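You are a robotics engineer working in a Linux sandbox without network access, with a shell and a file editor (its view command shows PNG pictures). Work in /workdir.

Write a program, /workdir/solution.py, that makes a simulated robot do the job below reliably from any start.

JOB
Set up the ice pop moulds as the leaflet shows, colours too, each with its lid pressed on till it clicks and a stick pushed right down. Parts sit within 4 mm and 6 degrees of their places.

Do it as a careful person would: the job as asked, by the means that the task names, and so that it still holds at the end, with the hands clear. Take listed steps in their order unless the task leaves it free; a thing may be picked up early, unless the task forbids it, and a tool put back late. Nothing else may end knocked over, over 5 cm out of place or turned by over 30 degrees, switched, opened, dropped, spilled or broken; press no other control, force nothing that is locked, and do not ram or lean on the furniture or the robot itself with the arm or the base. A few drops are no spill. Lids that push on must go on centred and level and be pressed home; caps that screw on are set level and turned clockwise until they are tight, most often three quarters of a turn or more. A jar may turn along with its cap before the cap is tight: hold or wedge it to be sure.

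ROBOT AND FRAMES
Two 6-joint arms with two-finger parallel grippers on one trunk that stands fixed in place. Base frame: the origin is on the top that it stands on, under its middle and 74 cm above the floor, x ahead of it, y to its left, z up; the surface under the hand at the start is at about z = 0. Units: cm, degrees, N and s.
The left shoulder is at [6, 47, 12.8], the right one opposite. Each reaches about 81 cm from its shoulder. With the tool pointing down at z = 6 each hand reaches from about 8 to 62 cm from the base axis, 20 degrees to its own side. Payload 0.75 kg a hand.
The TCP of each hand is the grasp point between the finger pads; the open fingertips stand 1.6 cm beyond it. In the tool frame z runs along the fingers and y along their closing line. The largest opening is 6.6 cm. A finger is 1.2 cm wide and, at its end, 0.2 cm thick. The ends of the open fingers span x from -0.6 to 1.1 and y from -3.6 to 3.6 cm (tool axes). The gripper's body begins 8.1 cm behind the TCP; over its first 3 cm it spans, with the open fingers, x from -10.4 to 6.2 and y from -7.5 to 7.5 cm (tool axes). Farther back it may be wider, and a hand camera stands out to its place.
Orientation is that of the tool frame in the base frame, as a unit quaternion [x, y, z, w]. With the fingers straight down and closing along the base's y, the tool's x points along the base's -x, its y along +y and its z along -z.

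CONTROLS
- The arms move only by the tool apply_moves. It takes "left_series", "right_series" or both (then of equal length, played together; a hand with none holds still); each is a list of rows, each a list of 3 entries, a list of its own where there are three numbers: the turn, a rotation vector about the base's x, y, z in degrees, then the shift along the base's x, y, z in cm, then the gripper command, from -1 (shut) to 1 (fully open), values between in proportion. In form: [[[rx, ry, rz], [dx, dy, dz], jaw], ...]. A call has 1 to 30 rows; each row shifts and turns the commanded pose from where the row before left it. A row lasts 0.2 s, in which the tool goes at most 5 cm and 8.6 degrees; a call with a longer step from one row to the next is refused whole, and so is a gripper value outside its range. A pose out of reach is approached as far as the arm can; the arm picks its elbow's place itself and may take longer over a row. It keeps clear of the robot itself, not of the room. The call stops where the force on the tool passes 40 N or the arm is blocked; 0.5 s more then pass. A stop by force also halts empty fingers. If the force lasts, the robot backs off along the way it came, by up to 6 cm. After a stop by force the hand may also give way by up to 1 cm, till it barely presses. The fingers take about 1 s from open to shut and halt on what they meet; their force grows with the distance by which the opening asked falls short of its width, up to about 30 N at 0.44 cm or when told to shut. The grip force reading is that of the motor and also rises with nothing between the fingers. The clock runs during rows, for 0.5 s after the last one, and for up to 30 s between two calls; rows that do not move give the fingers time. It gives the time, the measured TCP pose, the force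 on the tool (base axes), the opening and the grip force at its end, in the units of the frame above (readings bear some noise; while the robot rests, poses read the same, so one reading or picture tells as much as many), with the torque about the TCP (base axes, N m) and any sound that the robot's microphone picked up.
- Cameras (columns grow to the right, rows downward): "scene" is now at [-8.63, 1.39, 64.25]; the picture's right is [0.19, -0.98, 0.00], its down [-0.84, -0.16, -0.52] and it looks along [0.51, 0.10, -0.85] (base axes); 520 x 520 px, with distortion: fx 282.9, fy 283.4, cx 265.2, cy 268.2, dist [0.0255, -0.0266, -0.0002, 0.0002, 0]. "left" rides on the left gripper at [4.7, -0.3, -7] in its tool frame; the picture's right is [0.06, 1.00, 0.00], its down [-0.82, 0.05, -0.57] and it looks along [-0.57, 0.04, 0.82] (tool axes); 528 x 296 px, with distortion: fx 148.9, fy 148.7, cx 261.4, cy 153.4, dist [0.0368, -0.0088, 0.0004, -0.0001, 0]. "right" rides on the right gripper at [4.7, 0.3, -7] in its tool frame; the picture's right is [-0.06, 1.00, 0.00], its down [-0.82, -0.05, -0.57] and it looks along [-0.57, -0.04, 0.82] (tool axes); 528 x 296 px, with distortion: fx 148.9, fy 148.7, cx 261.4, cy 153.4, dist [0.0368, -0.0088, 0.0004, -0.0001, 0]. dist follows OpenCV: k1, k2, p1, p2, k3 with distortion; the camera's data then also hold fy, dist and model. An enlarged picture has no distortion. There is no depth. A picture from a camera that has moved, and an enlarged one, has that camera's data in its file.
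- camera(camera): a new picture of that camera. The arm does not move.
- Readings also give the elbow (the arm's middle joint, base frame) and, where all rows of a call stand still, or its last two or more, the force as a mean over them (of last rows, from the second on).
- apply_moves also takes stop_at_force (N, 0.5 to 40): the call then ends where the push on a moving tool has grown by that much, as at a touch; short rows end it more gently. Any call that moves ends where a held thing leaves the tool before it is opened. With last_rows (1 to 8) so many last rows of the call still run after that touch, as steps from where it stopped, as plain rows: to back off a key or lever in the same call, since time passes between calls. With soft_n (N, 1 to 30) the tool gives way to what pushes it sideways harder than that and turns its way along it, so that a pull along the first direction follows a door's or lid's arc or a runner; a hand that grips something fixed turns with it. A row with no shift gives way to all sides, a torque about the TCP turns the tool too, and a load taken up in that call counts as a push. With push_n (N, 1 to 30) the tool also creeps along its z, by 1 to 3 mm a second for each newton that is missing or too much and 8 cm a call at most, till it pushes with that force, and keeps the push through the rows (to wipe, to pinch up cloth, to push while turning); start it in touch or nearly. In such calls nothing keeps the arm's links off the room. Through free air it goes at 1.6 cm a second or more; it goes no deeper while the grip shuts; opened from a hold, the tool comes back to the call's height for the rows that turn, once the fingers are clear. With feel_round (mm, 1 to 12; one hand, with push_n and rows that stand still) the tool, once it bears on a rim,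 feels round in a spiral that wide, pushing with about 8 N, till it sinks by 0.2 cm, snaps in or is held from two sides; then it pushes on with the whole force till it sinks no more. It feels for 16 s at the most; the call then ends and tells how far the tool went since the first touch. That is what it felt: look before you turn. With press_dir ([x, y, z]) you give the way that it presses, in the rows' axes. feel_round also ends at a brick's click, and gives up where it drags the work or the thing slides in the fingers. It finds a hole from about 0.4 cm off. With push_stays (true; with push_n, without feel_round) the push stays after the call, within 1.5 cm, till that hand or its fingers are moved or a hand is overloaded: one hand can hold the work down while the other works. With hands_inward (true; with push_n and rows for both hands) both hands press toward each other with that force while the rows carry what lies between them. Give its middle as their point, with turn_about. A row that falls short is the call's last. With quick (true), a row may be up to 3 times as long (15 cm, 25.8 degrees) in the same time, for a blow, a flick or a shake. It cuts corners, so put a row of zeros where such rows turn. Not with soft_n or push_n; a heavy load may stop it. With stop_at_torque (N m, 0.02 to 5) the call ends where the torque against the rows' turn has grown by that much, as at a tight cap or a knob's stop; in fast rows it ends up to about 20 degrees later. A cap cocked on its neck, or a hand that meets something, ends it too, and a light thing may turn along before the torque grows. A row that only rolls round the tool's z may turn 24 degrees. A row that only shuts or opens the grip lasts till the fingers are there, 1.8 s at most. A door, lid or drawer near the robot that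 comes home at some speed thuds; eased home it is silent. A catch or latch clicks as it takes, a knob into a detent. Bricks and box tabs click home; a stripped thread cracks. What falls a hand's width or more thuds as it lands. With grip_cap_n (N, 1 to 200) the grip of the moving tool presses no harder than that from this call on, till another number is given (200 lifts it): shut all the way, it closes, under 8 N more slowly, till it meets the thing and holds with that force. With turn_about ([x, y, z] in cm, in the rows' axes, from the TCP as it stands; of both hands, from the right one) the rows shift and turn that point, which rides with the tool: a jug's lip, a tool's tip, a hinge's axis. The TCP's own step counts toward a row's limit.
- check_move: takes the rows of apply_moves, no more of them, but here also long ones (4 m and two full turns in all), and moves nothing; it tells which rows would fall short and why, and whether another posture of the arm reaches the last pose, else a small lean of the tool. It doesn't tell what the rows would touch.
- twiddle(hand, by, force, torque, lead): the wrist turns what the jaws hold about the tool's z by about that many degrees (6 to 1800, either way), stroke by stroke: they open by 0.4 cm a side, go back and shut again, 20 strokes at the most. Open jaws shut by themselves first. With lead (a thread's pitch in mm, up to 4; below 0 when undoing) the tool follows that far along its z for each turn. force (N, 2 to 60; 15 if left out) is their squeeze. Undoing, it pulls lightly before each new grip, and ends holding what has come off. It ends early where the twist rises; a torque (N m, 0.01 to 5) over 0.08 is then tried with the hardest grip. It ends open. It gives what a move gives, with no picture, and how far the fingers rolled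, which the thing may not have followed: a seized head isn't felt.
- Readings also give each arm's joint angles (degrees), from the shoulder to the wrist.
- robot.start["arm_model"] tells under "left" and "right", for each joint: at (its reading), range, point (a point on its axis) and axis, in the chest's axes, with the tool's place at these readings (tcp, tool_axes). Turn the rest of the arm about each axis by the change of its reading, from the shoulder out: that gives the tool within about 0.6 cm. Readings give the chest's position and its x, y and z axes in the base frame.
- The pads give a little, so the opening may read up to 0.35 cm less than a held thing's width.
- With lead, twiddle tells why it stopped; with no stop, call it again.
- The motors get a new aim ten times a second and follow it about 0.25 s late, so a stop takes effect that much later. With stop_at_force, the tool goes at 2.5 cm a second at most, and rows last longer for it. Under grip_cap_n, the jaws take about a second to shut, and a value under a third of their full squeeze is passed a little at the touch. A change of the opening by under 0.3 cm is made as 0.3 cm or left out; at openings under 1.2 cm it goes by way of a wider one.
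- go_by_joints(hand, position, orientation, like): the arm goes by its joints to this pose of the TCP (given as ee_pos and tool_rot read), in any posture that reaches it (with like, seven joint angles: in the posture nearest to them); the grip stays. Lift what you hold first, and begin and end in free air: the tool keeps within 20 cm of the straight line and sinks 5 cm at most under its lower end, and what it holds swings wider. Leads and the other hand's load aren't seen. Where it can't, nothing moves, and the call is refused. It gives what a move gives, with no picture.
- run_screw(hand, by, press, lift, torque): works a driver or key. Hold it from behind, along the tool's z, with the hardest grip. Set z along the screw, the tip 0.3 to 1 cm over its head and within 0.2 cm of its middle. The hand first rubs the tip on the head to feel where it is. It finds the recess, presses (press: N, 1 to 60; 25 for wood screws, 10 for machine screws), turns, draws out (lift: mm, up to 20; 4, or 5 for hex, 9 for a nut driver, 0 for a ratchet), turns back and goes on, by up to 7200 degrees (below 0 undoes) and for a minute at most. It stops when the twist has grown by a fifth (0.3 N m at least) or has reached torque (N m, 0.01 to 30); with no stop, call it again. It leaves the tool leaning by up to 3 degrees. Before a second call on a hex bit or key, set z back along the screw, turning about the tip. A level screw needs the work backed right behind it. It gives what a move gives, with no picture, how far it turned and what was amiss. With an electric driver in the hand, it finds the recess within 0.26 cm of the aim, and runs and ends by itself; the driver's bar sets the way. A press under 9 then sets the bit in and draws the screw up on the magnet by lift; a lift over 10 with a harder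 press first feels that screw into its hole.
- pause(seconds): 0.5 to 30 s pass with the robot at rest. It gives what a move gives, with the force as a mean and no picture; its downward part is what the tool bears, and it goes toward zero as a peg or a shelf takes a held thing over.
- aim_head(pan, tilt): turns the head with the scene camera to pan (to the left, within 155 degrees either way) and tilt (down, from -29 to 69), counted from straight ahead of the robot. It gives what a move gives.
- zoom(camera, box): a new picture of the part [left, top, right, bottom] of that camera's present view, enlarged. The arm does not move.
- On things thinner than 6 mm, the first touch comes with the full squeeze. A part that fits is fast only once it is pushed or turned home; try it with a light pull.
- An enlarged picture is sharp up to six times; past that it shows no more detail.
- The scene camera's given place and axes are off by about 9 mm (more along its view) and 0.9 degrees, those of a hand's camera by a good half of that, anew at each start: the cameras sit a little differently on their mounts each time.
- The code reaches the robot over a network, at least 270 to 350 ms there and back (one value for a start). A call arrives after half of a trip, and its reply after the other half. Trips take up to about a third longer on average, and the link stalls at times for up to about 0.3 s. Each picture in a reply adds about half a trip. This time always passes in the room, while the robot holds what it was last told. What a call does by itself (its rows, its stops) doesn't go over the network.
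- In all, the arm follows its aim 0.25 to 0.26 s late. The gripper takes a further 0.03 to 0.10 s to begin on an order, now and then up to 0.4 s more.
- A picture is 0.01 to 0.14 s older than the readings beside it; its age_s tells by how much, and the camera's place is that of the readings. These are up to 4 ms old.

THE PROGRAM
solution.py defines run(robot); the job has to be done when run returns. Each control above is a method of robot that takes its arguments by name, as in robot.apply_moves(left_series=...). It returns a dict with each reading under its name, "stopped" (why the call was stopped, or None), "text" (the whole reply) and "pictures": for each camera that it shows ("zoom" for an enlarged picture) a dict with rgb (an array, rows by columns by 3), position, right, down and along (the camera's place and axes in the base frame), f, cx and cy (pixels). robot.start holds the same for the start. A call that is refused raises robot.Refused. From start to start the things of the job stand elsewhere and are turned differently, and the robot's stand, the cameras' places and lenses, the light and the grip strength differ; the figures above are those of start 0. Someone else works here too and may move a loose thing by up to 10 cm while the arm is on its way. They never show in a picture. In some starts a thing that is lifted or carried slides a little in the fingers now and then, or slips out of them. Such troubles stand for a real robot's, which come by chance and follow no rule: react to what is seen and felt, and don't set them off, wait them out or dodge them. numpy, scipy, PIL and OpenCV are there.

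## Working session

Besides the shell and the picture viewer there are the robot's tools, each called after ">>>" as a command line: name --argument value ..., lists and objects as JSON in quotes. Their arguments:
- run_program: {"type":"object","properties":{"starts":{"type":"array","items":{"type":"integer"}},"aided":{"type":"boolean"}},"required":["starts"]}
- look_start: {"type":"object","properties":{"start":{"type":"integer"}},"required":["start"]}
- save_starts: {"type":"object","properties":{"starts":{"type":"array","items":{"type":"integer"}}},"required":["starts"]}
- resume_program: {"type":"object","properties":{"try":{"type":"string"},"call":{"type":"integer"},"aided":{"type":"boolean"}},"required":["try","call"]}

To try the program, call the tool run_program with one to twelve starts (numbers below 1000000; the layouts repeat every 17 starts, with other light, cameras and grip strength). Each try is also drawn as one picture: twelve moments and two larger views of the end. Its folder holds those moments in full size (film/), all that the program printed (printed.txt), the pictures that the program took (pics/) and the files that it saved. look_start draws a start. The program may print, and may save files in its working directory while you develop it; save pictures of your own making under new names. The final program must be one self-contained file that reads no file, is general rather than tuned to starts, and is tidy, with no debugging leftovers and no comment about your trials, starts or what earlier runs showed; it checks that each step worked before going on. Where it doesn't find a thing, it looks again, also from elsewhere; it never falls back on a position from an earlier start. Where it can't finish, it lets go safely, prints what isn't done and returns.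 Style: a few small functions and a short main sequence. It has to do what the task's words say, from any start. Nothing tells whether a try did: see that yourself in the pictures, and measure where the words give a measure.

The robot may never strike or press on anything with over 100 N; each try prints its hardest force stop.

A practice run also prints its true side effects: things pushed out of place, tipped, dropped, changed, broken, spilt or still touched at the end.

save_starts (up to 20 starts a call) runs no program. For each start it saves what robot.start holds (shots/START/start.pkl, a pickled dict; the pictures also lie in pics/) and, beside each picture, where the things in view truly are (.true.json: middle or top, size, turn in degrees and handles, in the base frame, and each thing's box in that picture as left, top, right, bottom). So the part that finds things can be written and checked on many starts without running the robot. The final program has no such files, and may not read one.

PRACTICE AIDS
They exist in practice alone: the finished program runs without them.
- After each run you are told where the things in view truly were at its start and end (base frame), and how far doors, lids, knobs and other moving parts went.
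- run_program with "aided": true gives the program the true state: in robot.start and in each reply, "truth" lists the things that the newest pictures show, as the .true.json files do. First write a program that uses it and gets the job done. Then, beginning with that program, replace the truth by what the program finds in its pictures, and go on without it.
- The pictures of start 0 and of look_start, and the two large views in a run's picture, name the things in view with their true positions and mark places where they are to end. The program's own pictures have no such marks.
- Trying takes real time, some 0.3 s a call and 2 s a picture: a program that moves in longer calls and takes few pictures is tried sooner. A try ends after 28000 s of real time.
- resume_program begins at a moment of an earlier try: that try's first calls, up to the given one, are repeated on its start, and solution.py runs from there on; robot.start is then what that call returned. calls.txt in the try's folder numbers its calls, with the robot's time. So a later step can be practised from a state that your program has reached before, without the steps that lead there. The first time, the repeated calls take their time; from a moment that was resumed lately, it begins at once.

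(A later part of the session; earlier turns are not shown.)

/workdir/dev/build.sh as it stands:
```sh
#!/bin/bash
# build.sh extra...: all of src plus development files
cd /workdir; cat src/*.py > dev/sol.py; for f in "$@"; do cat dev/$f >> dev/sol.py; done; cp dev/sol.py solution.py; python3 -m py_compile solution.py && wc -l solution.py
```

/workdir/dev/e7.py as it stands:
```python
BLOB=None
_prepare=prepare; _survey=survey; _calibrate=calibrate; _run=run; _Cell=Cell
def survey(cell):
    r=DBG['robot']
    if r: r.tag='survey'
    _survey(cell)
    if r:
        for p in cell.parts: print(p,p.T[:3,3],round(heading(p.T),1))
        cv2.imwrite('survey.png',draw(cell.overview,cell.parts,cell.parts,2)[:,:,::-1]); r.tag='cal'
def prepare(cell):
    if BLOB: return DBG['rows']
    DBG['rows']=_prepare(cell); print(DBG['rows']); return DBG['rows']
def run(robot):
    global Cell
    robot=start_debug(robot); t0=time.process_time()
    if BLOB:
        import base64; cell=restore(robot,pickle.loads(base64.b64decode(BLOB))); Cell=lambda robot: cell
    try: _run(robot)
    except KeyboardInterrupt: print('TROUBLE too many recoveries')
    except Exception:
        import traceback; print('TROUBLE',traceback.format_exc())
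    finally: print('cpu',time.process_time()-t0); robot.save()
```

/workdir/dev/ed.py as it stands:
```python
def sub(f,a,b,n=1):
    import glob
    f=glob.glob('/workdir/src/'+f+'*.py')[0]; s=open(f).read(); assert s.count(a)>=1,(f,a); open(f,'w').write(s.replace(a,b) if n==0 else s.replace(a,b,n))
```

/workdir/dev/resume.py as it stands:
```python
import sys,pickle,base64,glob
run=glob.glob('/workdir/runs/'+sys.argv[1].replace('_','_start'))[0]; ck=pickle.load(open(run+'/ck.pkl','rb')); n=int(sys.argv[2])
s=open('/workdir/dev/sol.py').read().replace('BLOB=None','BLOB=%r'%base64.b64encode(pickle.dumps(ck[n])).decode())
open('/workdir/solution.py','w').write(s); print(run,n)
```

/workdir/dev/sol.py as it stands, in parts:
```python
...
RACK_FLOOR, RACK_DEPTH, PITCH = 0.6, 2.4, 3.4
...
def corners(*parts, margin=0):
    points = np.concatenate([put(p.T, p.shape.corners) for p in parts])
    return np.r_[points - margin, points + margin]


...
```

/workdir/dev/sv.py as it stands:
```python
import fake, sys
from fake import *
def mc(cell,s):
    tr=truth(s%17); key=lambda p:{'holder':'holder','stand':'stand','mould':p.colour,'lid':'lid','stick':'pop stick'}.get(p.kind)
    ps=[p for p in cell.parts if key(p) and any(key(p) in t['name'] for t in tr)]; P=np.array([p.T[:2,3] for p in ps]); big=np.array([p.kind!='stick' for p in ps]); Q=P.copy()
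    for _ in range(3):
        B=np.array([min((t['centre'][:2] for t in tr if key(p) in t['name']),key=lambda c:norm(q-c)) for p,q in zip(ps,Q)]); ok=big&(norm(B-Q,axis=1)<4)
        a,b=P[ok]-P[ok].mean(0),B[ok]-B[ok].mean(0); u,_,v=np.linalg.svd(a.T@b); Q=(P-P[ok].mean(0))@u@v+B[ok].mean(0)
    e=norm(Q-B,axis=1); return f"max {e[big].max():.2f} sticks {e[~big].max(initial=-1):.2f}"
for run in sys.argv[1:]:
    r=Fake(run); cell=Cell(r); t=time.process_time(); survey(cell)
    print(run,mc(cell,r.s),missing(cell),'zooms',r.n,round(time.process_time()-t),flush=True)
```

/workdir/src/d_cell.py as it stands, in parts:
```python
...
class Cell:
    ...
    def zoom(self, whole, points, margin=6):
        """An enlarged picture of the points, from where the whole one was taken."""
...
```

View /workdir/dev/a.png

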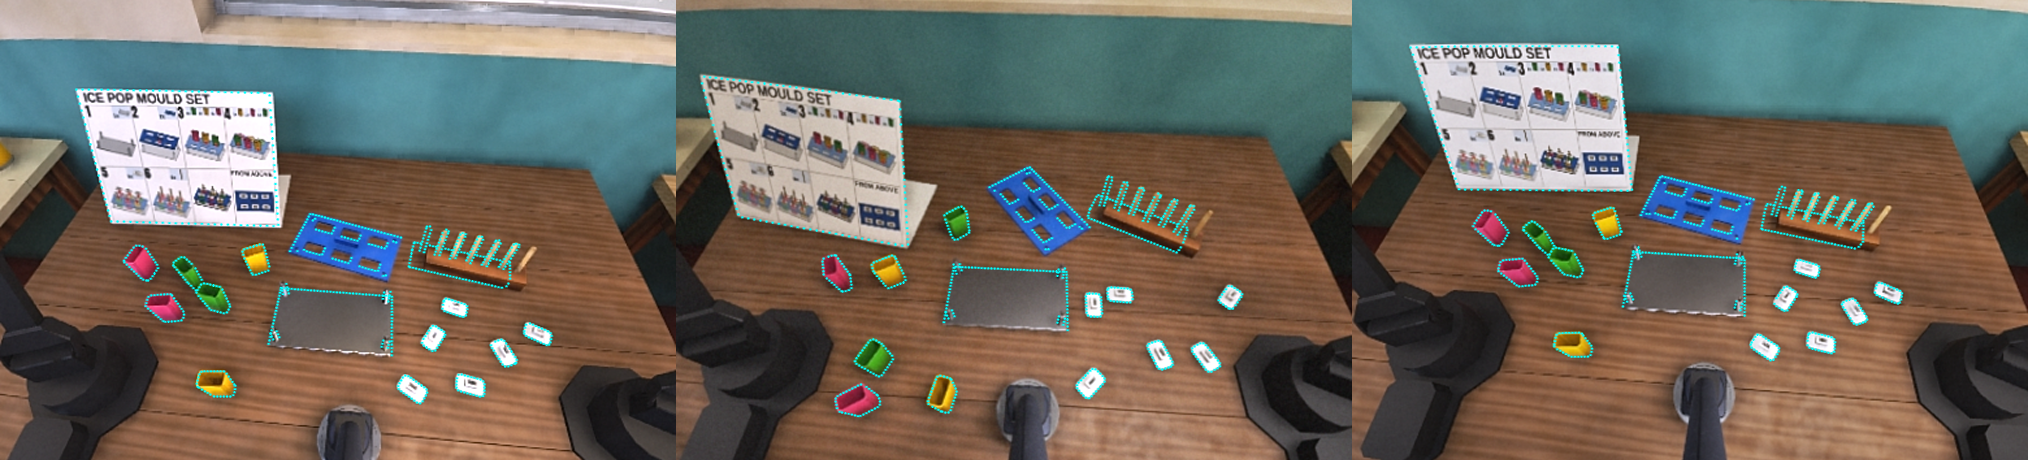

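```bash
cd /workdir/dev; export OMP_NUM_THREADS=1 OPENBLAS_NUM_THREADS=1; cat > p.py <<'E'
from ed import sub
sub('c_','''    keep = keep[::len(keep) // count + 1]
''','''    keep = keep[np.linspace(0, len(keep), min(len(keep), count), endpoint=False).astype(int)]
''')
sub('c_','others=(), count=320)','others=(), count=260)')
sub('d_','''    view = cell.zoom(whole, corners(*guesses))
''','''    view = cell.zoom(whole, corners(*guesses, margin=PITCH * (kind == "row")))
''')
E
python3 p.py; ./build.sh dbg.py e7.py; sed -i 's/e\[big\].max()/e[big\&(e<4)].max()/' sv.py; (head -22 /tmp/rl | xargs python3 sv.py > /tmp/o1 2>&1 &) ; tail -n +23 /tmp/rl | xargs python3 sv.py > /tmp/o2 2>&1; sleep 30; cat /tmp/o1 /tmp/o2
```

```text
1913 solution.py
021_start102 max 0.10 sticks 0.24 [] zooms 17 13
021_start103 max 0.15 sticks 0.16 [] zooms 16 14
021_start104 max 0.07 sticks 0.20 [] zooms 16 13
021_start108 max 0.11 sticks 0.30 [('mould', 'pink', 2)] zooms 15 12
021_start112 max 0.13 sticks 0.19 [] zooms 16 15
021_start3 max 0.12 sticks 0.26 [] zooms 16 13
022_start206 max 0.09 sticks 0.16 [] zooms 17 13
022_start210 max 0.12 sticks 0.26 [('mould', 'pink', 2)] zooms 15 11
022_start215 max 0.11 sticks 0.38 [] zooms 16 12
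022_start220 max 0.20 sticks 0.47 [('lid', 'white', 6)] zooms 15 12
023_start238 max 0.12 sticks 0.22 [] zooms 17 14
023_start239 max 0.11 sticks 0.20 [] zooms 16 12
023_start242 max 0.09 sticks 0.34 [] zooms 16 11
023_start243 max 0.18 sticks 0.19 [] zooms 16 12
023_start244 max 0.14 sticks 0.31 [('mould', 'pink', 2)] zooms 15 12
023_start245 max 0.11 sticks 0.20 [] zooms 16 14
023_start246 max 0.10 sticks 0.21 [] zooms 17 13
023_start247 max 0.18 sticks 0.24 [] zooms 16 14
023_start248 max 0.16 sticks 0.15 [] zooms 16 11
023_start250 max 0.12 sticks 0.31 [] zooms 16 12
023_start251 max 0.13 sticks 0.30 [] zooms 16 14
023_start252 max 0.11 sticks 0.26 [] zooms 16 13
024_start300 max 0.10 sticks 0.26 [] zooms 16 13
024_start301 max 0.09 sticks 0.31 [] zooms 16 16
024_start302 max 0.13 sticks 0.32 [] zooms 16 12
024_start303 max 0.10 sticks 0.23 [] zooms 17 16
024_start304 max 0.13 sticks 0.30 [] zooms 16 13
024_start305 max 0.20 sticks 0.46 [('lid', 'white', 6)] zooms 15 12
025_start306 max 0.12 sticks 0.22 [] zooms 17 13
025_start307 max 0.12 sticks 0.18 [] zooms 16 12
025_start308 max 0.07 sticks 0.22 [] zooms 16 13
025_start309 max 0.06 sticks 0.31 [] zooms 16 14
030_start400 max 0.16 sticks 0.24 [] zooms 16 14
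030_start401 max 0.14 sticks 0.21 [] zooms 16 12
030_start402 max 0.10 sticks 0.22 [] zooms 16 16
030_start403 max 0.11 sticks 0.38 [] zooms 16 17
030_start404 max 0.12 sticks 0.35 [] zooms 16 14
030_start405 max 0.10 sticks 0.25 [] zooms 16 15
030_start406 max 0.15 sticks 0.39 [] zooms 16 14
030_start407 max 0.20 sticks 0.42 [('lid', 'white', 6)] zooms 15 11
030_start408 max 0.09 sticks 0.22 [] zooms 16 14
030_start409 max 0.13 sticks 0.19 [] zooms 16 14
030_start410 max 0.08 sticks 0.20 [] zooms 16 16
030_start411 max 0.10 sticks 0.28 [] zooms 16 15
```

```bash
cd /workdir/dev; cat > e9.py <<'E'
_carry9=carry
def carry(cell,leg):
    DBG['carries']=DBG.get('carries',0)+1
    if DBG['carries']>2: raise KeyboardInterrupt
    return _carry9(cell,leg)
def withdraw(cell): pass
E
./build.sh dbg.py e7.py e9.py; python3 resume.py 030_400 266
```

```text
1919 solution.py
/workdir/runs/030_start400 266
```

>>> resume_program --try "030_start400" --call 266 --aided true

```text
start 400: the program ran to its end; ended at 620 s after 58 calls; force stops 0; side effects: none; picture: runs/032_start400/film.png
truly, at the start (base frame, cm): ice pop mould stand middle [22.7, 9.8, 3.1], turned -151.0 degrees; mould holder middle [56.9, 9.4, 1.2], turned -19.0 degrees; pink ice pop mould middle [26.1, 60.4, 3.6], turned 91.0 degrees; yellow ice pop mould middle [15.4, 27.8, 3.6], turned -100.0 degrees; green ice pop mould middle [23.7, 31.0, 3.6], turned -74.0 degrees; green ice pop mould middle [34.9, 28.0, 3.6], turned 129.0 degrees; pink ice pop mould middle [27.0, 42.7, 3.6], turned -62.0 degrees; yellow ice pop mould middle [42.9, 36.4, 3.6], turned -78.0 degrees; ice pop stick middle [55.4, -5.9, 6.3], turned -82.0 degrees; ice pop stick middle [56.1, -9.2, 6.3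], turned -82.0 degrees; ice pop stick middle [56.6, -12.6, 6.3], turned -82.0 degrees; ice pop stick middle [56.9, -16.0, 6.3], turned -82.0 degrees; ice pop stick middle [57.6, -19.3, 6.3], turned -82.0 degrees; ice pop stick middle [58.1, -22.7, 6.3], turned -82.0 degrees; mould lid middle [14.2, -8.7, 1.1], turned -72.0 degrees; mould lid middle [28.9, -20.9, 1.1], turned -103.0 degrees
truly, at the end (base frame, cm): ice pop mould stand middle [22.7, 9.8, 3.1], turned -151.0 degrees; mould holder middle [22.8, 9.9, 6.2], turned -151.0 degrees; pink ice pop mould middle [30.3, 10.2, 4.4], turned 29.0 degrees; yellow ice pop mould middle [15.1, 9.5, 4.4], turned -151.0 degrees; green ice pop mould middle [26.9, 16.1, 4.4], turned -151.0 degrees; green ice pop mould middle [18.5, 3.4, 4.4], turned 29.0 degrees; pink ice pop mould middle [21.1, 13.0, 4.4], turned 29.0 degrees; yellow ice pop mould middle [24.4, 6.9, 4.4], turned 29.0 degrees; ice pop stick middle [55.4, -5.9, 6.3], turned -82.0 degrees; ice pop stick middle [56.1, -9.2, 6.3], turned -82.0 degrees; ice pop stick middle [56.6, -12.6, 6.3], turned -82.0 degrees; ice pop stick middle [56.9, -16.0, 6.3], turned -82.0 degrees; ice pop stick middle [57.6, -19.3, 6.3], turned -82.0 degrees; ice pop stick middle [58.1, -22.7, 6.3], turned -82.0 degrees; mould lid middle [26.9, 16.1, 8.5], turned -151.0 degrees; mould lid middle [28.9, -20.9, 1.1], turned -103.0 degrees
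c58 TROUBLE too many recoveries
```

```bash
cd /workdir; cut -c1-170 $(ls -d runs/*_start400 | tail -1)/dbg.txt
```

```text
CARRY white lid c 0 t 506.3
plan white lid left 0.64 1.3 0.64 pink mould
   fit#1 c2 lidx1 ok 1.00 n 240 tries 1 [ 0.02  0.01  0.07 -0.02  0.02  0.01]
   fit#2 c4 lidx1 ok 1.00 n 259 tries 1 [-0.   -0.04 -0.01 -0.03  0.01 -0.02]
   width 1.26 [ 0.4 -1.7 -0.3] [-0.22 -0.04 -0.28  0.44 -0.25 -0.03]
   fit#3 c15 standx9 ok 0.81 n 278 tries 1 [-0.05  0.03 -0.08  0.51 -0.03 -0.64]
   fit#4 c15 lidx1 ok 0.98 n 130 tries 1 [ 0.19  0.02 -0.03 -0.04 -0.3   0.28]
   fit#5 c17 standx9 ok 0.73 n 245 tries 1 [ 0.04 -0.    0.04  0.43 -0.13 -0.19]
   fit#6 c17 lidx1 ok 0.99 n 135 tries 1 [ 0.    0.02 -0.02 -0.14 -0.08  0.23]
   over [0.01 0.11 0.97 0.39 0.09 0.03]
   !! c 21 stopped in row 5 (left hand): the force on the tool changed by as much as was asked; the commanded pose now li None
   feel [ 0.1  -0.28  0.75 -0.53 -0.02 -0.17] [ 1.3 -0.8  3.5]
   !! c 22 stopped in row 4 (left hand): the force on the tool changed by as much as was asked; the commanded pose now li None
   feel [ 0.13  0.11  0.91  0.37 -0.17 -0.33] [-2.1  4.5 -0.8]
   !! c 23 stopped in row 3 (left hand): it sank and bears again, or is held from two sides; the commanded pose is now th snap
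   round [ 0.12 -0.13  0.13 -0.16 -0.1   0.03] [ 0.7 -0.2  4.6]
   press 8 [ 0.12 -0.13  0.12 -0.4  -0.15  0.08] [1.1 1.7 9.2] snap
   fit#7 c28 standx9 ok 0.76 n 265 tries 1 [-0.11 -0.17 -0.11  0.3  -0.05 -0.28]
   fit#8 c28 lidx1 ok 0.98 n 162 tries 1 [ 0.08  0.2   0.18 -0.36  0.77  0.18]
   inspect True [ 0.08  0.2   0.18 -0.36  0.77  0.18]
CARRY white lid c 28 t 553.9
plan white lid right 1.0 1.3 1.0 pink mould
   fit#9 c33 lidx1 ok 1.00 n 179 tries 1 [ 0.05 -0.02 -0.02  0.05  0.    0.04]
   fit#10 c35 lidx1 ok 1.00 n 227 tries 1 [-0.01  0.01 -0.01  0.13 -0.01  0.01]
   width 1.29 [ 1.   1.6 -0.8] [-0.03  0.03  0.01 -0.08 -0.21  0.04]
   fit#11 c45 standx10 ok 0.74 n 218 tries 11 [ 0.44  0.31  0.07 -0.37  0.05 -1.83]
   fit#12 c45 lidx1 ok 0.93 n 125 tries 1 [ 0.03  0.02 -0.14  0.13 -2.25  0.24]
   fit#13 c47 standx10 ok 0.74 n 195 tries 1 [-0.08 -0.06 -0.05 -0.15 -0.07  0.97]
   fit#14 c47 lidx1 ok 0.92 n 119 tries 1 [ 0.01  0.02 -0.01  0.17 -0.74  0.26]
   over [ 0.    0.01  1.11 -0.37 -0.22 -0.18]
   !! c 49 stopped in row 5 (right hand): the force on the tool changed by as much as was asked; the commanded pose now l None
   feel [-0.07  0.12  0.63 -0.04  0.29  0.06] [-1.3 -6.2 -1.3]
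   !! c 50 stopped in row 3 (right hand): the force on the tool changed by as much as was asked; the commanded pose now l None
   feel [ 0.14  0.15  0.27 -0.05 -0.45  0.32] [-0.6 -0.6  1.5]
   press 8 [ 0.13  0.32  0.24  0.66 -0.9   0.35] [-0.4  2.9  8.7] 
   press 14 [ 0.14  0.49  0.19  1.29 -1.57  0.48] [-2.7 -0.3 12.8] 
   !! c 53  snap
   press 20 [ 0.07  0.58  0.04  1.86 -2.36  0.72] [-3.7 -5.7 18.8] snap
   fit#15 c58 standx10 ok 0.74 n 247 tries 1 [-0.05  0.12  0.09  0.13 -0.14  0.06]
   fit#16 c58 lidx1 ok 1.00 n 198 tries 1 [-0.05  0.3  -0.07 -0.57  0.4  -0.04]
   inspect True [-0.05  0.3  -0.07 -0.57  0.4  -0.04]
TROUBLE too many recoveries
cpu 3.8462894270000003
```

```bash
cd /workdir/dev; ./build.sh dbg.py e7.py; rm -rf ../bak/src_033; cp -r ../src ../bak/src_033
```

```text
1913 solution.py
```

>>> run_program --starts '[412,413,414,415,416,417,420,421,423,424,427,431]' --aided true

```text
start 412: the program ran to its end; ended at 1561 s after 785 calls; force stops 0; side effects: none; picture: runs/033_start412/film.png
truly, at the start (base frame, cm): ice pop mould stand middle [22.7, 5.3, 3.1], turned 174.0 degrees; mould holder middle [50.1, 6.3, 1.2], turned 63.0 degrees; pink ice pop mould middle [20.6, 47.5, 3.6], turned 133.0 degrees; yellow ice pop mould middle [24.0, 17.9, 3.6], turned 26.0 degrees; green ice pop mould middle [13.0, 25.9, 3.6], turned 128.0 degrees; green ice pop mould middle [27.7, 40.6, 3.6], turned 77.0 degrees; pink ice pop mould middle [27.1, 49.8, 3.6], turned -178.0 degrees; yellow ice pop mould middle [37.4, 26.6, 3.6], turned 53.0 degrees; ice pop stick middle [52.3, -18.3, 6.3], turned -103.0 degrees; ice pop stick middle [51.8, -21.6, 6.3], turned -103.0 degrees; ice pop stick middle [51.1, -25.0, 6.3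], turned -103.0 degrees; ice pop stick middle [50.1, -28.2, 6.3], turned -103.0 degrees; ice pop stick middle [49.6, -31.6, 6.3], turned -103.0 degrees; ice pop stick middle [48.9, -34.9, 6.3], turned -103.0 degrees; mould lid middle [17.9, -13.8, 1.1], turned -35.0 degrees; mould lid middle [21.2, -24.2, 1.1], turned -87.0 degrees
truly, at the end (base frame, cm): ice pop mould stand middle [22.6, 5.3, 3.1], turned 174.0 degrees; mould holder middle [22.6, 5.3, 6.2], turned 174.0 degrees; pink ice pop mould middle [22.1, 1.9, 4.4], turned 174.0 degrees; yellow ice pop mould middle [23.0, 8.7, 4.4], turned -7.0 degrees; green ice pop mould middle [29.8, 8.0, 4.4], turned 173.0 degrees; green ice pop mould middle [15.5, 2.6, 4.4], turned 174.0 degrees; pink ice pop mould middle [16.3, 9.3, 4.4], turned 174.0 degrees; yellow ice pop mould middle [28.9, 1.2, 4.4], turned 175.0 degrees; ice pop stick middle [15.6, 2.6, 6.9], turned 174.0 degrees; ice pop stick middle [22.1, 1.9, 6.9], turned 173.0 degrees; ice pop stick middle [29.7, 7.9, 6.9], turned -6.0 degrees; ice pop stick middle [16.3, 9.4, 6.9], turned 172.0 degrees; ice pop stick middle [23.1, 8.7, 6.9], turned -7.0 degrees; mould lid middle [29.8, 8.0, 8.5], turned 174.0 degrees; mould lid middle [15.5, 2.6, 8.5], turned -6.0 degrees; mould lid middle [28.9, 1.2, 8.5], turned -6.0 degrees
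c245 Trying again: the fingers did not get hold of the white lid.
c785 Done: six moulds stand in the holder with lids and sticks.

start 413: the program ran to its end; ended at 1157 s after 606 calls; force stops 0; side effects: none; picture: runs/033_start413/film.png
truly, at the start (base frame, cm): ice pop mould stand middle [31.2, 5.9, 3.1], turned -91.0 degrees; mould holder middle [46.9, 4.1, 1.2], turned -92.0 degrees; pink ice pop mould middle [9.1, 32.6, 3.6], turned 139.0 degrees; yellow ice pop mould middle [16.2, 18.8, 3.6], turned 17.0 degrees; green ice pop mould middle [30.2, 29.4, 3.6], turned -87.0 degrees; green ice pop mould middle [44.8, 35.9, 3.6], turned -83.0 degrees; yellow ice pop mould middle [39.0, 26.1, 3.6], turned 50.0 degrees; ice pop stick middle [40.3, -23.0, 6.3], turned -83.0 degrees; ice pop stick middle [41.0, -26.3, 6.3], turned -83.0 degrees; ice pop stick middle [41.4, -29.7, 6.3], turned -83.0 degrees; ice pop stick middle [41.6, -33.1, 6.3], turned -83.0 degrees; ice pop stick middle [42.2, -36.5, 6.3], turned -83.0 degrees; ice pop stick middle [42.6, -39.8, 6.3], turned -83.0 degrees; mould lid middle [12.7, -1.6, 1.1], turned 71.0 degrees; mould lid middle [17.3, -22.2, 1.1], turned -111.0 degrees; mould lid middle [18.1, -36.8, 1.1], turned -71.0 degrees
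truly, at the end (base frame, cm): ice pop mould stand middle [31.2, 5.9, 3.1], turned -91.0 degrees; mould holder middle [31.2, 5.8, 6.2], turned -91.0 degrees; pink ice pop mould middle [27.7, 5.9, 4.4], turned 89.0 degrees; yellow ice pop mould middle [34.5, 5.8, 4.4], turned -91.0 degrees; green ice pop mould middle [34.4, -1.0, 4.4], turned 90.0 degrees; green ice pop mould middle [27.9, 12.7, 4.4], turned -91.0 degrees; pink ice pop mould middle [34.5, 12.7, 4.4], turned -91.0 degrees; yellow ice pop mould middle [27.7, -1.1, 4.4], turned 89.0 degrees; ice pop stick middle [27.7, -1.1, 6.9], turned -91.0 degrees; ice pop stick middle [34.4, -1.0, 6.9], turned -91.0 degrees; ice pop stick middle [27.6, 5.9, 6.9], turned -92.0 degrees; ice pop stick middle [34.4, 5.7, 6.9], turned -91.0 degrees; ice pop stick middle [28.0, 12.7, 6.9], turned -90.0 degrees; ice pop stick middle [34.5, 12.7, 6.9], turned -91.0 degrees; mould lid middle [34.5, 12.7, 8.5], turned 89.0 degrees; mould lid middle [34.4, -1.0, 8.5], turned 89.0 degrees
c606 Done: six moulds stand in the holder with lids and sticks.

start 414: the program ran to its end; ended at 1486 s after 792 calls; force stops 0; side effects: none; picture: runs/033_start414/film.png
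truly, at the start (base frame, cm): ice pop mould stand middle [29.9, 18.8, 3.1], turned -131.0 degrees; mould holder middle [57.4, 9.2, 1.2], turned -10.0 degrees; pink ice pop mould middle [18.1, 65.8, 3.6], turned 25.0 degrees; yellow ice pop mould middle [23.8, 42.0, 3.6], turned 97.0 degrees; green ice pop mould middle [30.6, 43.8, 3.6], turned 126.0 degrees; green ice pop mould middle [37.7, 44.3, 3.6], turned -162.0 degrees; pink ice pop mould middle [31.9, 50.4, 3.6], turned -83.0 degrees; yellow ice pop mould middle [39.6, 37.6, 3.6], turned -10.0 degrees; ice pop stick middle [51.8, -4.5, 6.3], turned -96.0 degrees; ice pop stick middle [51.7, -7.9, 6.3], turned -96.0 degrees; ice pop stick middle [51.3, -11.2, 6.3], turned -96.0 degrees; ice pop stick middle [50.7, -14.6, 6.3], turned -96.0 degrees; ice pop stick middle [50.6, -18.0, 6.3], turned -96.0 degrees; ice pop stick middle [50.2, -21.4, 6.3], turned -96.0 degrees; mould lid middle [14.7, -5.5, 1.1], turned -108.0 degrees; mould lid middle [20.8, -9.5, 1.1], turned -116.0 degrees
truly, at the end (base frame, cm): ice pop mould stand middle [29.9, 18.8, 3.1], turned -131.0 degrees; mould holder middle [29.9, 18.9, 6.2], turned 49.0 degrees; pink ice pop mould middle [27.4, 21.0, 4.4], turned 49.0 degrees; yellow ice pop mould middle [22.8, 16.0, 4.4], turned 49.0 degrees; green ice pop mould middle [31.6, 26.2, 4.4], turned 49.0 degrees; green ice pop mould middle [28.1, 11.5, 4.4], turned -131.0 degrees; pink ice pop mould middle [36.7, 21.8, 4.4], turned -131.0 degrees; yellow ice pop mould middle [32.4, 16.8, 4.4], turned -131.0 degrees; ice pop stick middle [28.0, 11.5, 6.9], turned -131.0 degrees; ice pop stick middle [22.7, 15.9, 6.9], turned -131.0 degrees; ice pop stick middle [32.4, 16.7, 6.9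], turned -130.0 degrees; ice pop stick middle [27.3, 20.9, 6.9], turned -131.0 degrees; ice pop stick middle [36.7, 21.7, 6.9], turned -131.0 degrees; mould lid middle [31.6, 26.2, 8.5], turned -131.0 degrees; mould lid middle [27.4, 21.0, 8.5], turned -131.0 degrees; mould lid middle [22.8, 16.0, 8.5], turned -131.0 degrees
c792 Done: six moulds stand in the holder with lids and sticks.

start 415: the program ran to its end; ended at 1074 s after 567 calls; force stops 0; side effects: none; picture: runs/033_start415/film.png
truly, at the start (base frame, cm): ice pop mould stand middle [22.9, -4.8, 3.1], turned -62.0 degrees; mould holder middle [53.6, -7.6, 1.2], turned 14.0 degrees; pink ice pop mould middle [26.6, 29.8, 3.6], turned 10.0 degrees; yellow ice pop mould middle [34.4, 14.3, 3.6], turned 86.0 degrees; green ice pop mould middle [24.0, 17.4, 3.6], turned -62.0 degrees; green ice pop mould middle [37.2, 24.8, 3.6], turned 169.0 degrees; pink ice pop mould middle [42.3, 31.5, 3.6], turned 123.0 degrees; yellow ice pop mould middle [42.6, 10.3, 3.6], turned -61.0 degrees; ice pop stick middle [58.2, -21.9, 6.3], turned -114.0 degrees; ice pop stick middle [57.0, -25.1, 6.3], turned -114.0 degrees; ice pop stick middle [55.7, -28.2, 6.3], turned -114.0 degrees; ice pop stick middle [54.1, -31.2, 6.3], turned -114.0 degrees; ice pop stick middle [52.9, -34.5, 6.3], turned -114.0 degrees; ice pop stick middle [51.6, -37.6, 6.3], turned -114.0 degrees; mould lid middle [27.4, -26.1, 1.1], turned -109.0 degrees; mould lid middle [19.7, -32.8, 1.1], turned -96.0 degrees
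truly, at the end (base frame, cm): ice pop mould stand middle [22.9, -4.8, 3.1], turned -62.0 degrees; mould holder middle [22.9, -4.9, 6.2], turned 118.0 degrees; pink ice pop mould middle [22.6, 2.6, 4.4], turned -62.0 degrees; yellow ice pop mould middle [25.8, -3.3, 4.4], turned -63.0 degrees; green ice pop mould middle [29.0, -9.3, 4.4], turned -62.0 degrees; green ice pop mould middle [16.6, -0.5, 4.4], turned -62.0 degrees; pink ice pop mould middle [19.8, -6.6, 4.4], turned -62.0 degrees; yellow ice pop mould middle [23.3, -12.5, 4.4], turned -62.0 degrees; ice pop stick middle [23.2, -12.5, 6.9], turned -62.0 degrees; ice pop stick middle [19.8, -6.7, 6.9], turned 118.0 degrees; ice pop stick middle [29.0, -9.4, 6.9], turned -61.0 degrees; ice pop stick middle [16.6, -0.6, 6.9], turned 118.0 degrees; ice pop stick middle [25.8, -3.4, 6.9], turned 117.0 degrees; ice pop stick middle [22.6, 2.6, 6.9], turned -62.0 degrees; mould lid middle [22.6, 2.6, 8.5], turned 118.0 degrees; mould lid middle [23.3, -12.5, 8.5], turned -62.0 degrees
c567 Done: six moulds stand in the holder with lids and sticks.

start 416: the program ran to its end; ended at 1194 s after 624 calls; force stops 0; side effects: none; picture: runs/033_start416/film.png
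truly, at the start (base frame, cm): ice pop mould stand middle [19.9, 4.3, 3.1], turned -127.0 degrees; mould holder middle [48.0, 7.8, 1.2], turned -109.0 degrees; pink ice pop mould middle [10.7, 32.0, 3.6], turned -63.0 degrees; yellow ice pop mould middle [18.4, 25.4, 3.6], turned 7.0 degrees; green ice pop mould middle [26.7, 27.1, 3.6], turned -10.0 degrees; green ice pop mould middle [27.9, 40.5, 3.6], turned -143.0 degrees; pink ice pop mould middle [21.8, 46.2, 3.6], turned 100.0 degrees; yellow ice pop mould middle [49.5, 26.6, 3.6], turned -109.0 degrees; ice pop stick middle [50.5, -11.9, 6.3], turned -71.0 degrees; ice pop stick middle [51.8, -15.1, 6.3], turned -71.0 degrees; ice pop stick middle [52.9, -18.3, 6.3], turned -71.0 degrees; ice pop stick middle [53.8, -21.6, 6.3], turned -71.0 degrees; ice pop stick middle [55.1, -24.7, 6.3], turned -71.0 degrees; ice pop stick middle [56.2, -27.9, 6.3], turned -71.0 degrees; mould lid middle [29.5, -18.5, 1.1], turned -91.0 degrees; mould lid middle [20.3, -26.5, 1.1], turned -111.0 degrees
truly, at the end (base frame, cm): ice pop mould stand middle [19.9, 4.4, 3.1], turned -127.0 degrees; mould holder middle [19.8, 4.3, 6.2], turned -127.0 degrees; pink ice pop mould middle [26.6, 7.8, 4.4], turned -126.0 degrees; yellow ice pop mould middle [13.0, 0.8, 4.4], turned 53.0 degrees; green ice pop mould middle [18.4, -3.3, 4.4], turned -126.0 degrees; green ice pop mould middle [21.2, 11.9, 4.4], turned -127.0 degrees; pink ice pop mould middle [17.1, 6.5, 4.4], turned -127.0 degrees; yellow ice pop mould middle [22.6, 2.2, 4.4], turned 53.0 degrees; ice pop stick middle [18.3, -3.3, 6.9], turned -125.0 degrees; ice pop stick middle [12.9, 0.8, 6.9], turned -126.0 degrees; ice pop stick middle [26.5, 7.7, 6.9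], turned -126.0 degrees; ice pop stick middle [21.1, 11.9, 6.9], turned -126.0 degrees; ice pop stick middle [17.0, 6.5, 6.9], turned -126.0 degrees; ice pop stick middle [22.5, 2.1, 6.9], turned 54.0 degrees; mould lid middle [26.6, 7.8, 8.5], turned -126.0 degrees; mould lid middle [13.0, 0.8, 8.5], turned -126.0 degrees
c624 Done: six moulds stand in the holder with lids and sticks.

start 417: the program ran to its end; ended at 1468 s after 756 calls; force stops 0; side effects: none; picture: runs/033_start417/film.png
truly, at the start (base frame, cm): ice pop mould stand middle [22.7, 9.8, 3.1], turned -151.0 degrees; mould holder middle [56.9, 9.4, 1.2], turned -19.0 degrees; pink ice pop mould middle [26.1, 60.4, 3.6], turned 91.0 degrees; yellow ice pop mould middle [15.4, 27.8, 3.6], turned -100.0 degrees; green ice pop mould middle [23.7, 31.0, 3.6], turned -74.0 degrees; green ice pop mould middle [34.9, 28.0, 3.6], turned 129.0 degrees; pink ice pop mould middle [27.0, 42.7, 3.6], turned -62.0 degrees; yellow ice pop mould middle [42.9, 36.4, 3.6], turned -78.0 degrees; ice pop stick middle [55.4, -5.9, 6.3], turned -82.0 degrees; ice pop stick middle [56.1, -9.2, 6.3], turned -82.0 degrees; ice pop stick middle [56.6, -12.6, 6.3], turned -82.0 degrees; ice pop stick middle [56.9, -16.0, 6.3], turned -82.0 degrees; ice pop stick middle [57.6, -19.3, 6.3], turned -82.0 degrees; ice pop stick middle [58.1, -22.7, 6.3], turned -82.0 degrees; mould lid middle [14.2, -8.7, 1.1], turned -72.0 degrees; mould lid middle [28.9, -20.9, 1.1], turned -103.0 degrees
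truly, at the end (base frame, cm): ice pop mould stand middle [22.7, 10.0, 3.1], turned -150.0 degrees; mould holder middle [22.7, 10.1, 6.2], turned -150.0 degrees; pink ice pop mould middle [30.3, 10.6, 4.4], turned 30.0 degrees; yellow ice pop mould middle [15.1, 9.6, 4.4], turned -152.0 degrees; green ice pop mould middle [26.8, 16.4, 4.4], turned -150.0 degrees; green ice pop mould middle [18.6, 3.8, 4.4], turned 29.0 degrees; pink ice pop mould middle [21.1, 13.2, 4.4], turned -150.0 degrees; yellow ice pop mould middle [24.4, 7.2, 4.4], turned 30.0 degrees; ice pop stick middle [18.6, 3.8, 6.9], turned 30.0 degrees; ice pop stick middle [24.5, 7.1, 6.9], turned 30.0 degrees; ice pop stick middle [15.0, 9.6, 6.9], turned 30.0 degrees; ice pop stick middle [21.0, 13.3, 6.9], turned -150.0 degrees; ice pop stick middle [30.2, 10.6, 6.9], turned -150.0 degrees; mould lid middle [26.8, 16.4, 8.5], turned -149.0 degrees; mould lid middle [24.4, 7.2, 8.5], turned -150.0 degrees; mould lid middle [18.6, 3.8, 8.5], turned 30.0 degrees
c69 Trying again: the blue holder has slipped out of the fingers.
c558 Trying again: the wood stick has slipped out of the fingers.
c701 Trying again: the fingers did not get hold of the wood stick.
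c756 Done: six moulds stand in the holder with lids and sticks.

start 420: the program ran to its end; ended at 1161 s after 608 calls; force stops 0; side effects: none; picture: runs/033_start420/film.png
truly, at the start (base frame, cm): ice pop mould stand middle [18.5, 0.2, 3.1], turned -67.0 degrees; mould holder middle [41.7, 1.6, 1.2], turned -105.0 degrees; pink ice pop mould middle [30.1, 30.0, 3.6], turned 126.0 degrees; yellow ice pop mould middle [21.6, 23.7, 3.6], turned 150.0 degrees; green ice pop mould middle [36.1, 40.4, 3.6], turned 41.0 degrees; green ice pop mould middle [42.2, 30.3, 3.6], turned -48.0 degrees; pink ice pop mould middle [52.1, 32.9, 3.6], turned -31.0 degrees; yellow ice pop mould middle [34.7, 22.1, 3.6], turned 79.0 degrees; ice pop stick middle [50.6, -16.5, 6.3], turned -95.0 degrees; ice pop stick middle [50.6, -19.9, 6.3], turned -95.0 degrees; ice pop stick middle [50.3, -23.3, 6.3], turned -95.0 degrees; ice pop stick middle [49.7, -26.6, 6.3], turned -95.0 degrees; ice pop stick middle [49.7, -30.1, 6.3], turned -95.0 degrees; ice pop stick middle [49.3, -33.4, 6.3], turned -95.0 degrees; mould lid middle [21.6, -24.3, 1.1], turned -83.0 degrees; mould lid middle [28.5, -27.7, 1.1], turned -108.0 degrees
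truly, at the end (base frame, cm): ice pop mould stand middle [18.5, 0.2, 3.1], turned -67.0 degrees; mould holder middle [18.4, 0.3, 6.2], turned -67.0 degrees; pink ice pop mould middle [19.0, 8.0, 4.4], turned -67.0 degrees; yellow ice pop mould middle [21.6, 1.5, 4.4], turned -67.0 degrees; green ice pop mould middle [12.7, 5.2, 4.4], turned -68.0 degrees; green ice pop mould middle [24.2, -4.8, 4.4], turned 112.0 degrees; pink ice pop mould middle [15.2, -1.1, 4.4], turned -67.0 degrees; yellow ice pop mould middle [17.9, -7.4, 4.4], turned -67.0 degrees; ice pop stick middle [17.9, -7.4, 6.9], turned 113.0 degrees; ice pop stick middle [24.2, -4.9, 6.9], turned 112.0 degrees; ice pop stick middle [15.2, -1.2, 6.9], turned -67.0 degrees; ice pop stick middle [21.5, 1.4, 6.9], turned 113.0 degrees; ice pop stick middle [12.7, 5.3, 6.9], turned -68.0 degrees; ice pop stick middle [19.0, 8.0, 6.9], turned -66.0 degrees; mould lid middle [24.2, -4.8, 8.5], turned 112.0 degrees; mould lid middle [15.2, -1.1, 8.5], turned -67.0 degrees
c608 Done: six moulds stand in the holder with lids and sticks.

start 421: the program ran to its end; ended at 1101 s after 600 calls; force stops 0; side effects: none; picture: runs/033_start421/film.png
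truly, at the start (base frame, cm): ice pop mould stand middle [21.3, 5.0, 3.1], turned -90.0 degrees; mould holder middle [45.1, -0.1, 1.2], turned 38.0 degrees; pink ice pop mould middle [0.1, 27.3, 3.6], turned 121.0 degrees; yellow ice pop mould middle [1.7, 13.9, 3.6], turned -11.0 degrees; green ice pop mould middle [7.0, 26.7, 3.6], turned -23.0 degrees; green ice pop mould middle [36.8, 17.0, 3.6], turned 129.0 degrees; pink ice pop mould middle [23.0, 38.9, 3.6], turned -156.0 degrees; yellow ice pop mould middle [23.9, 28.7, 3.6], turned 119.0 degrees; ice pop stick middle [42.8, -17.9, 6.3], turned -114.0 degrees; ice pop stick middle [41.6, -21.1, 6.3], turned -114.0 degrees; ice pop stick middle [40.2, -24.2, 6.3], turned -114.0 degrees; ice pop stick middle [38.6, -27.2, 6.3], turned -114.0 degrees; ice pop stick middle [37.4, -30.4, 6.3], turned -114.0 degrees; ice pop stick middle [36.0, -33.5, 6.3], turned -114.0 degrees; mould lid middle [5.7, -10.8, 1.1], turned 135.0 degrees; mould lid middle [23.1, -17.5, 1.1], turned -92.0 degrees
truly, at the end (base frame, cm): ice pop mould stand middle [21.3, 5.0, 3.1], turned -90.0 degrees; mould holder middle [21.4, 5.1, 6.2], turned 90.0 degrees; pink ice pop mould middle [24.8, 11.9, 4.4], turned 90.0 degrees; yellow ice pop mould middle [24.7, 5.0, 4.4], turned 89.0 degrees; green ice pop mould middle [18.0, 11.9, 4.4], turned 90.0 degrees; green ice pop mould middle [24.8, -1.9, 4.4], turned 90.0 degrees; pink ice pop mould middle [18.0, 5.0, 4.4], turned -90.0 degrees; yellow ice pop mould middle [17.9, -1.7, 4.4], turned 90.0 degrees; ice pop stick middle [17.9, -1.7, 6.9], turned -90.0 degrees; ice pop stick middle [24.9, -1.9, 6.9], turned -90.0 degrees; ice pop stick middle [18.0, 4.9, 6.9], turned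 -90.0 degrees; ice pop stick middle [24.7, 5.0, 6.9], turned -89.0 degrees; ice pop stick middle [18.0, 11.8, 6.9], turned -90.0 degrees; ice pop stick middle [24.9, 11.8, 6.9], turned -90.0 degrees; mould lid middle [24.8, 11.9, 8.5], turned 90.0 degrees; mould lid middle [18.0, 11.9, 8.5], turned 90.0 degrees
c254 Trying again: the fingers did not get hold of the white lid.
c600 Done: six moulds stand in the holder with lids and sticks.

start 423: the program ran to its end; ended at 1112 s after 591 calls; force stops 0; side effects: none; picture: runs/033_start423/film.png
truly, at the start (base frame, cm): ice pop mould stand middle [23.0, 13.3, 3.1], turned -174.0 degrees; mould holder middle [48.5, 13.3, 1.2], turned -85.0 degrees; pink ice pop mould middle [23.3, 50.1, 3.6], turned -123.0 degrees; yellow ice pop mould middle [23.5, 27.8, 3.6], turned -62.0 degrees; green ice pop mould middle [24.2, 35.2, 3.6], turned 73.0 degrees; green ice pop mould middle [37.5, 41.0, 3.6], turned -24.0 degrees; pink ice pop mould middle [29.1, 53.6, 3.6], turned -82.0 degrees; yellow ice pop mould middle [39.7, 31.3, 3.6], turned 84.0 degrees; ice pop stick middle [46.8, -4.0, 6.3], turned -86.0 degrees; ice pop stick middle [47.3, -7.4, 6.3], turned -86.0 degrees; ice pop stick middle [47.5, -10.8, 6.3], turned -86.0 degrees; ice pop stick middle [47.5, -14.2, 6.3], turned -86.0 degrees; ice pop stick middle [48.0, -17.6, 6.3], turned -86.0 degrees; ice pop stick middle [48.2, -21.0, 6.3], turned -86.0 degrees; mould lid middle [24.1, -3.5, 1.1], turned 167.0 degrees; mould lid middle [39.9, -18.6, 1.1], turned -75.0 degrees
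truly, at the end (base frame, cm): ice pop mould stand middle [23.0, 13.3, 3.1], turned -174.0 degrees; mould holder middle [23.0, 13.4, 6.2], turned -174.0 degrees; pink ice pop mould middle [22.5, 16.9, 4.4], turned -174.0 degrees; yellow ice pop mould middle [15.9, 16.0, 4.4], turned -174.0 degrees; green ice pop mould middle [29.4, 17.5, 4.4], turned 6.0 degrees; green ice pop mould middle [16.7, 9.3, 4.4], turned -174.0 degrees; pink ice pop mould middle [30.1, 10.7, 4.4], turned -174.0 degrees; yellow ice pop mould middle [23.3, 9.9, 4.4], turned -174.0 degrees; ice pop stick middle [22.5, 16.9, 6.9], turned 6.0 degrees; ice pop stick middle [23.3, 9.9, 6.9], turned 6.0 degrees; ice pop stick middle [16.8, 9.4, 6.9], turned 6.0 degrees; ice pop stick middle [15.8, 16.0, 6.9], turned 6.0 degrees; mould lid middle [29.4, 17.5, 8.5], turned 6.0 degrees; mould lid middle [23.3, 9.9, 8.5], turned 6.0 degrees; mould lid middle [16.7, 9.3, 8.5], turned -174.0 degrees; mould lid middle [15.9, 16.0, 8.5], turned 5.0 degrees
c591 Done: six moulds stand in the holder with lids and sticks.

start 424: the program ran to its end; ended at 1709 s after 796 calls; force stops 0; side effects: none; picture: runs/033_start424/film.png
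truly, at the start (base frame, cm): ice pop mould stand middle [23.3, -2.7, 3.1], turned -6.0 degrees; mould holder middle [55.5, -20.7, 1.2], turned -60.0 degrees; pink ice pop mould middle [20.3, 17.7, 3.6], turned 163.0 degrees; yellow ice pop mould middle [33.2, 9.0, 3.6], turned -20.0 degrees; green ice pop mould middle [29.9, 14.9, 3.6], turned 163.0 degrees; green ice pop mould middle [43.1, 10.0, 3.6], turned 88.0 degrees; pink ice pop mould middle [31.2, 23.2, 3.6], turned 8.0 degrees; yellow ice pop mould middle [36.8, -14.2, 3.6], turned -3.0 degrees; ice pop stick middle [49.9, -38.6, 6.3], turned -81.0 degrees; ice pop stick middle [50.7, -41.9, 6.3], turned -81.0 degrees; ice pop stick middle [51.2, -45.3, 6.3], turned -81.0 degrees; ice pop stick middle [51.5, -48.7, 6.3], turned -81.0 degrees; ice pop stick middle [52.3, -52.0, 6.3], turned -81.0 degrees; ice pop stick middle [52.9, -55.3, 6.3], turned -81.0 degrees; mould lid middle [35.7, -28.0, 1.1], turned -108.0 degrees; mould lid middle [29.8, -46.3, 1.1], turned -62.0 degrees
truly, at the end (base frame, cm): ice pop mould stand middle [23.3, -2.6, 3.1], turned -6.0 degrees; mould holder middle [23.3, -2.7, 6.2], turned 174.0 degrees; pink ice pop mould middle [17.0, 1.5, 4.4], turned -6.0 degrees; yellow ice pop mould middle [23.6, 0.7, 4.4], turned -7.0 degrees; green ice pop mould middle [30.3, -0.1, 4.4], turned -6.0 degrees; green ice pop mould middle [16.2, -5.4, 4.4], turned -6.0 degrees; pink ice pop mould middle [22.8, -6.1, 4.4], turned 174.0 degrees; yellow ice pop mould middle [29.6, -6.9, 4.4], turned -6.0 degrees; ice pop stick middle [16.2, -5.4, 6.9], turned -6.0 degrees; ice pop stick middle [22.9, -6.2, 6.9], turned -6.0 degrees; ice pop stick middle [16.9, 1.5, 6.9], turned 174.0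 degrees; ice pop stick middle [23.5, 0.7, 6.9], turned 175.0 degrees; mould lid middle [23.6, 0.7, 8.5], turned -6.0 degrees; mould lid middle [29.6, -6.9, 8.5], turned 174.0 degrees; mould lid middle [16.2, -5.4, 8.5], turned -6.0 degrees; mould lid middle [30.3, -0.1, 8.5], turned 174.0 degrees
c796 Done: six moulds stand in the holder with lids and sticks.

start 427: the program ran to its end; ended at 1097 s after 601 calls; force stops 0; side effects: none; picture: runs/033_start427/film.png
truly, at the start (base frame, cm): ice pop mould stand middle [16.1, 11.8, 3.1], turned 89.0 degrees; mould holder middle [53.9, -2.5, 1.2], turned -180.0 degrees; pink ice pop mould middle [23.9, 29.4, 3.6], turned 79.0 degrees; yellow ice pop mould middle [28.2, 15.8, 3.6], turned -91.0 degrees; green ice pop mould middle [42.9, 28.0, 3.6], turned 32.0 degrees; green ice pop mould middle [29.8, 33.1, 3.6], turned -20.0 degrees; pink ice pop mould middle [31.2, 43.4, 3.6], turned -57.0 degrees; yellow ice pop mould middle [39.3, 11.9, 3.6], turned -115.0 degrees; ice pop stick middle [45.3, -18.1, 6.3], turned -59.0 degrees; ice pop stick middle [47.2, -20.9, 6.3], turned -59.0 degrees; ice pop stick middle [48.9, -23.9, 6.3], turned -59.0 degrees; ice pop stick middle [50.5, -26.9, 6.3], turned -59.0 degrees; ice pop stick middle [52.4, -29.7, 6.3], turned -59.0 degrees; ice pop stick middle [54.1, -32.7, 6.3], turned -59.0 degrees; mould lid middle [21.5, -6.3, 1.1], turned 115.0 degrees; mould lid middle [26.4, -22.8, 1.1], turned 70.0 degrees
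truly, at the end (base frame, cm): ice pop mould stand middle [16.1, 11.8, 3.1], turned 89.0 degrees; mould holder middle [16.0, 11.8, 6.2], turned -91.0 degrees; pink ice pop mould middle [12.5, 11.8, 4.4], turned -91.0 degrees; yellow ice pop mould middle [12.4, 4.9, 4.4], turned 89.0 degrees; green ice pop mould middle [19.2, 4.9, 4.4], turned -91.0 degrees; green ice pop mould middle [12.7, 18.7, 4.4], turned -92.0 degrees; pink ice pop mould middle [19.5, 18.5, 4.4], turned -91.0 degrees; yellow ice pop mould middle [19.3, 11.7, 4.4], turned -91.0 degrees; ice pop stick middle [12.4, 4.9, 6.9], turned -91.0 degrees; ice pop stick middle [12.7, 18.7, 6.9], turned 89.0 degrees; ice pop stick middle [19.2, 4.8, 6.9], turned -90.0 degrees; ice pop stick middle [12.5, 11.8, 6.9], turned -90.0 degrees; ice pop stick middle [19.5, 18.5, 6.9], turned -91.0 degrees; ice pop stick middle [19.3, 11.8, 6.9], turned -91.0 degrees; mould lid middle [12.7, 18.7, 8.5], turned 89.0 degrees; mould lid middle [19.2, 4.9, 8.5], turned 89.0 degrees
c601 Done: six moulds stand in the holder with lids and sticks.

start 431: the program ran to its end; ended at 1412 s after 757 calls; force stops 0; side effects: none; picture: runs/033_start431/film.png
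truly, at the start (base frame, cm): ice pop mould stand middle [29.9, 18.8, 3.1], turned -131.0 degrees; mould holder middle [57.4, 9.2, 1.2], turned -10.0 degrees; pink ice pop mould middle [18.1, 65.8, 3.6], turned 25.0 degrees; yellow ice pop mould middle [23.8, 42.0, 3.6], turned 97.0 degrees; green ice pop mould middle [30.6, 43.8, 3.6], turned 126.0 degrees; green ice pop mould middle [37.7, 44.3, 3.6], turned -162.0 degrees; pink ice pop mould middle [31.9, 50.4, 3.6], turned -83.0 degrees; yellow ice pop mould middle [39.6, 37.6, 3.6], turned -10.0 degrees; ice pop stick middle [51.8, -4.4, 6.3], turned -96.0 degrees; ice pop stick middle [51.7, -7.9, 6.3], turned -96.0 degrees; ice pop stick middle [51.3, -11.2, 6.3], turned -96.0 degrees; ice pop stick middle [50.7, -14.6, 6.3], turned -96.0 degrees; ice pop stick middle [50.6, -18.0, 6.3], turned -96.0 degrees; ice pop stick middle [50.2, -21.4, 6.3], turned -96.0 degrees; mould lid middle [14.7, -5.5, 1.1], turned -108.0 degrees; mould lid middle [20.8, -9.5, 1.1], turned -116.0 degrees
truly, at the end (base frame, cm): ice pop mould stand middle [29.9, 18.8, 3.1], turned -131.0 degrees; mould holder middle [29.9, 18.9, 6.2], turned 49.0 degrees; pink ice pop mould middle [27.3, 21.2, 4.4], turned -131.0 degrees; yellow ice pop mould middle [22.9, 16.0, 4.4], turned 49.0 degrees; green ice pop mould middle [31.7, 26.2, 4.4], turned 49.0 degrees; green ice pop mould middle [28.0, 11.5, 4.4], turned -131.0 degrees; pink ice pop mould middle [36.8, 21.9, 4.4], turned -131.0 degrees; yellow ice pop mould middle [32.5, 16.6, 4.4], turned -131.0 degrees; ice pop stick middle [28.0, 11.6, 6.9], turned -130.0 degrees; ice pop stick middle [22.8, 16.0, 6.9], turned -131.0 degrees; ice pop stick middle [32.4, 16.6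, 6.9], turned -131.0 degrees; ice pop stick middle [27.3, 21.2, 6.9], turned 49.0 degrees; ice pop stick middle [36.8, 21.8, 6.9], turned -130.0 degrees; mould lid middle [31.7, 26.2, 8.5], turned -131.0 degrees; mould lid middle [27.3, 21.2, 8.5], turned -131.0 degrees; mould lid middle [22.9, 16.0, 8.5], turned -131.0 degrees
c315 Trying again: the fingers did not get hold of the white lid.
c757 Done: six moulds stand in the holder with lids and sticks.
```

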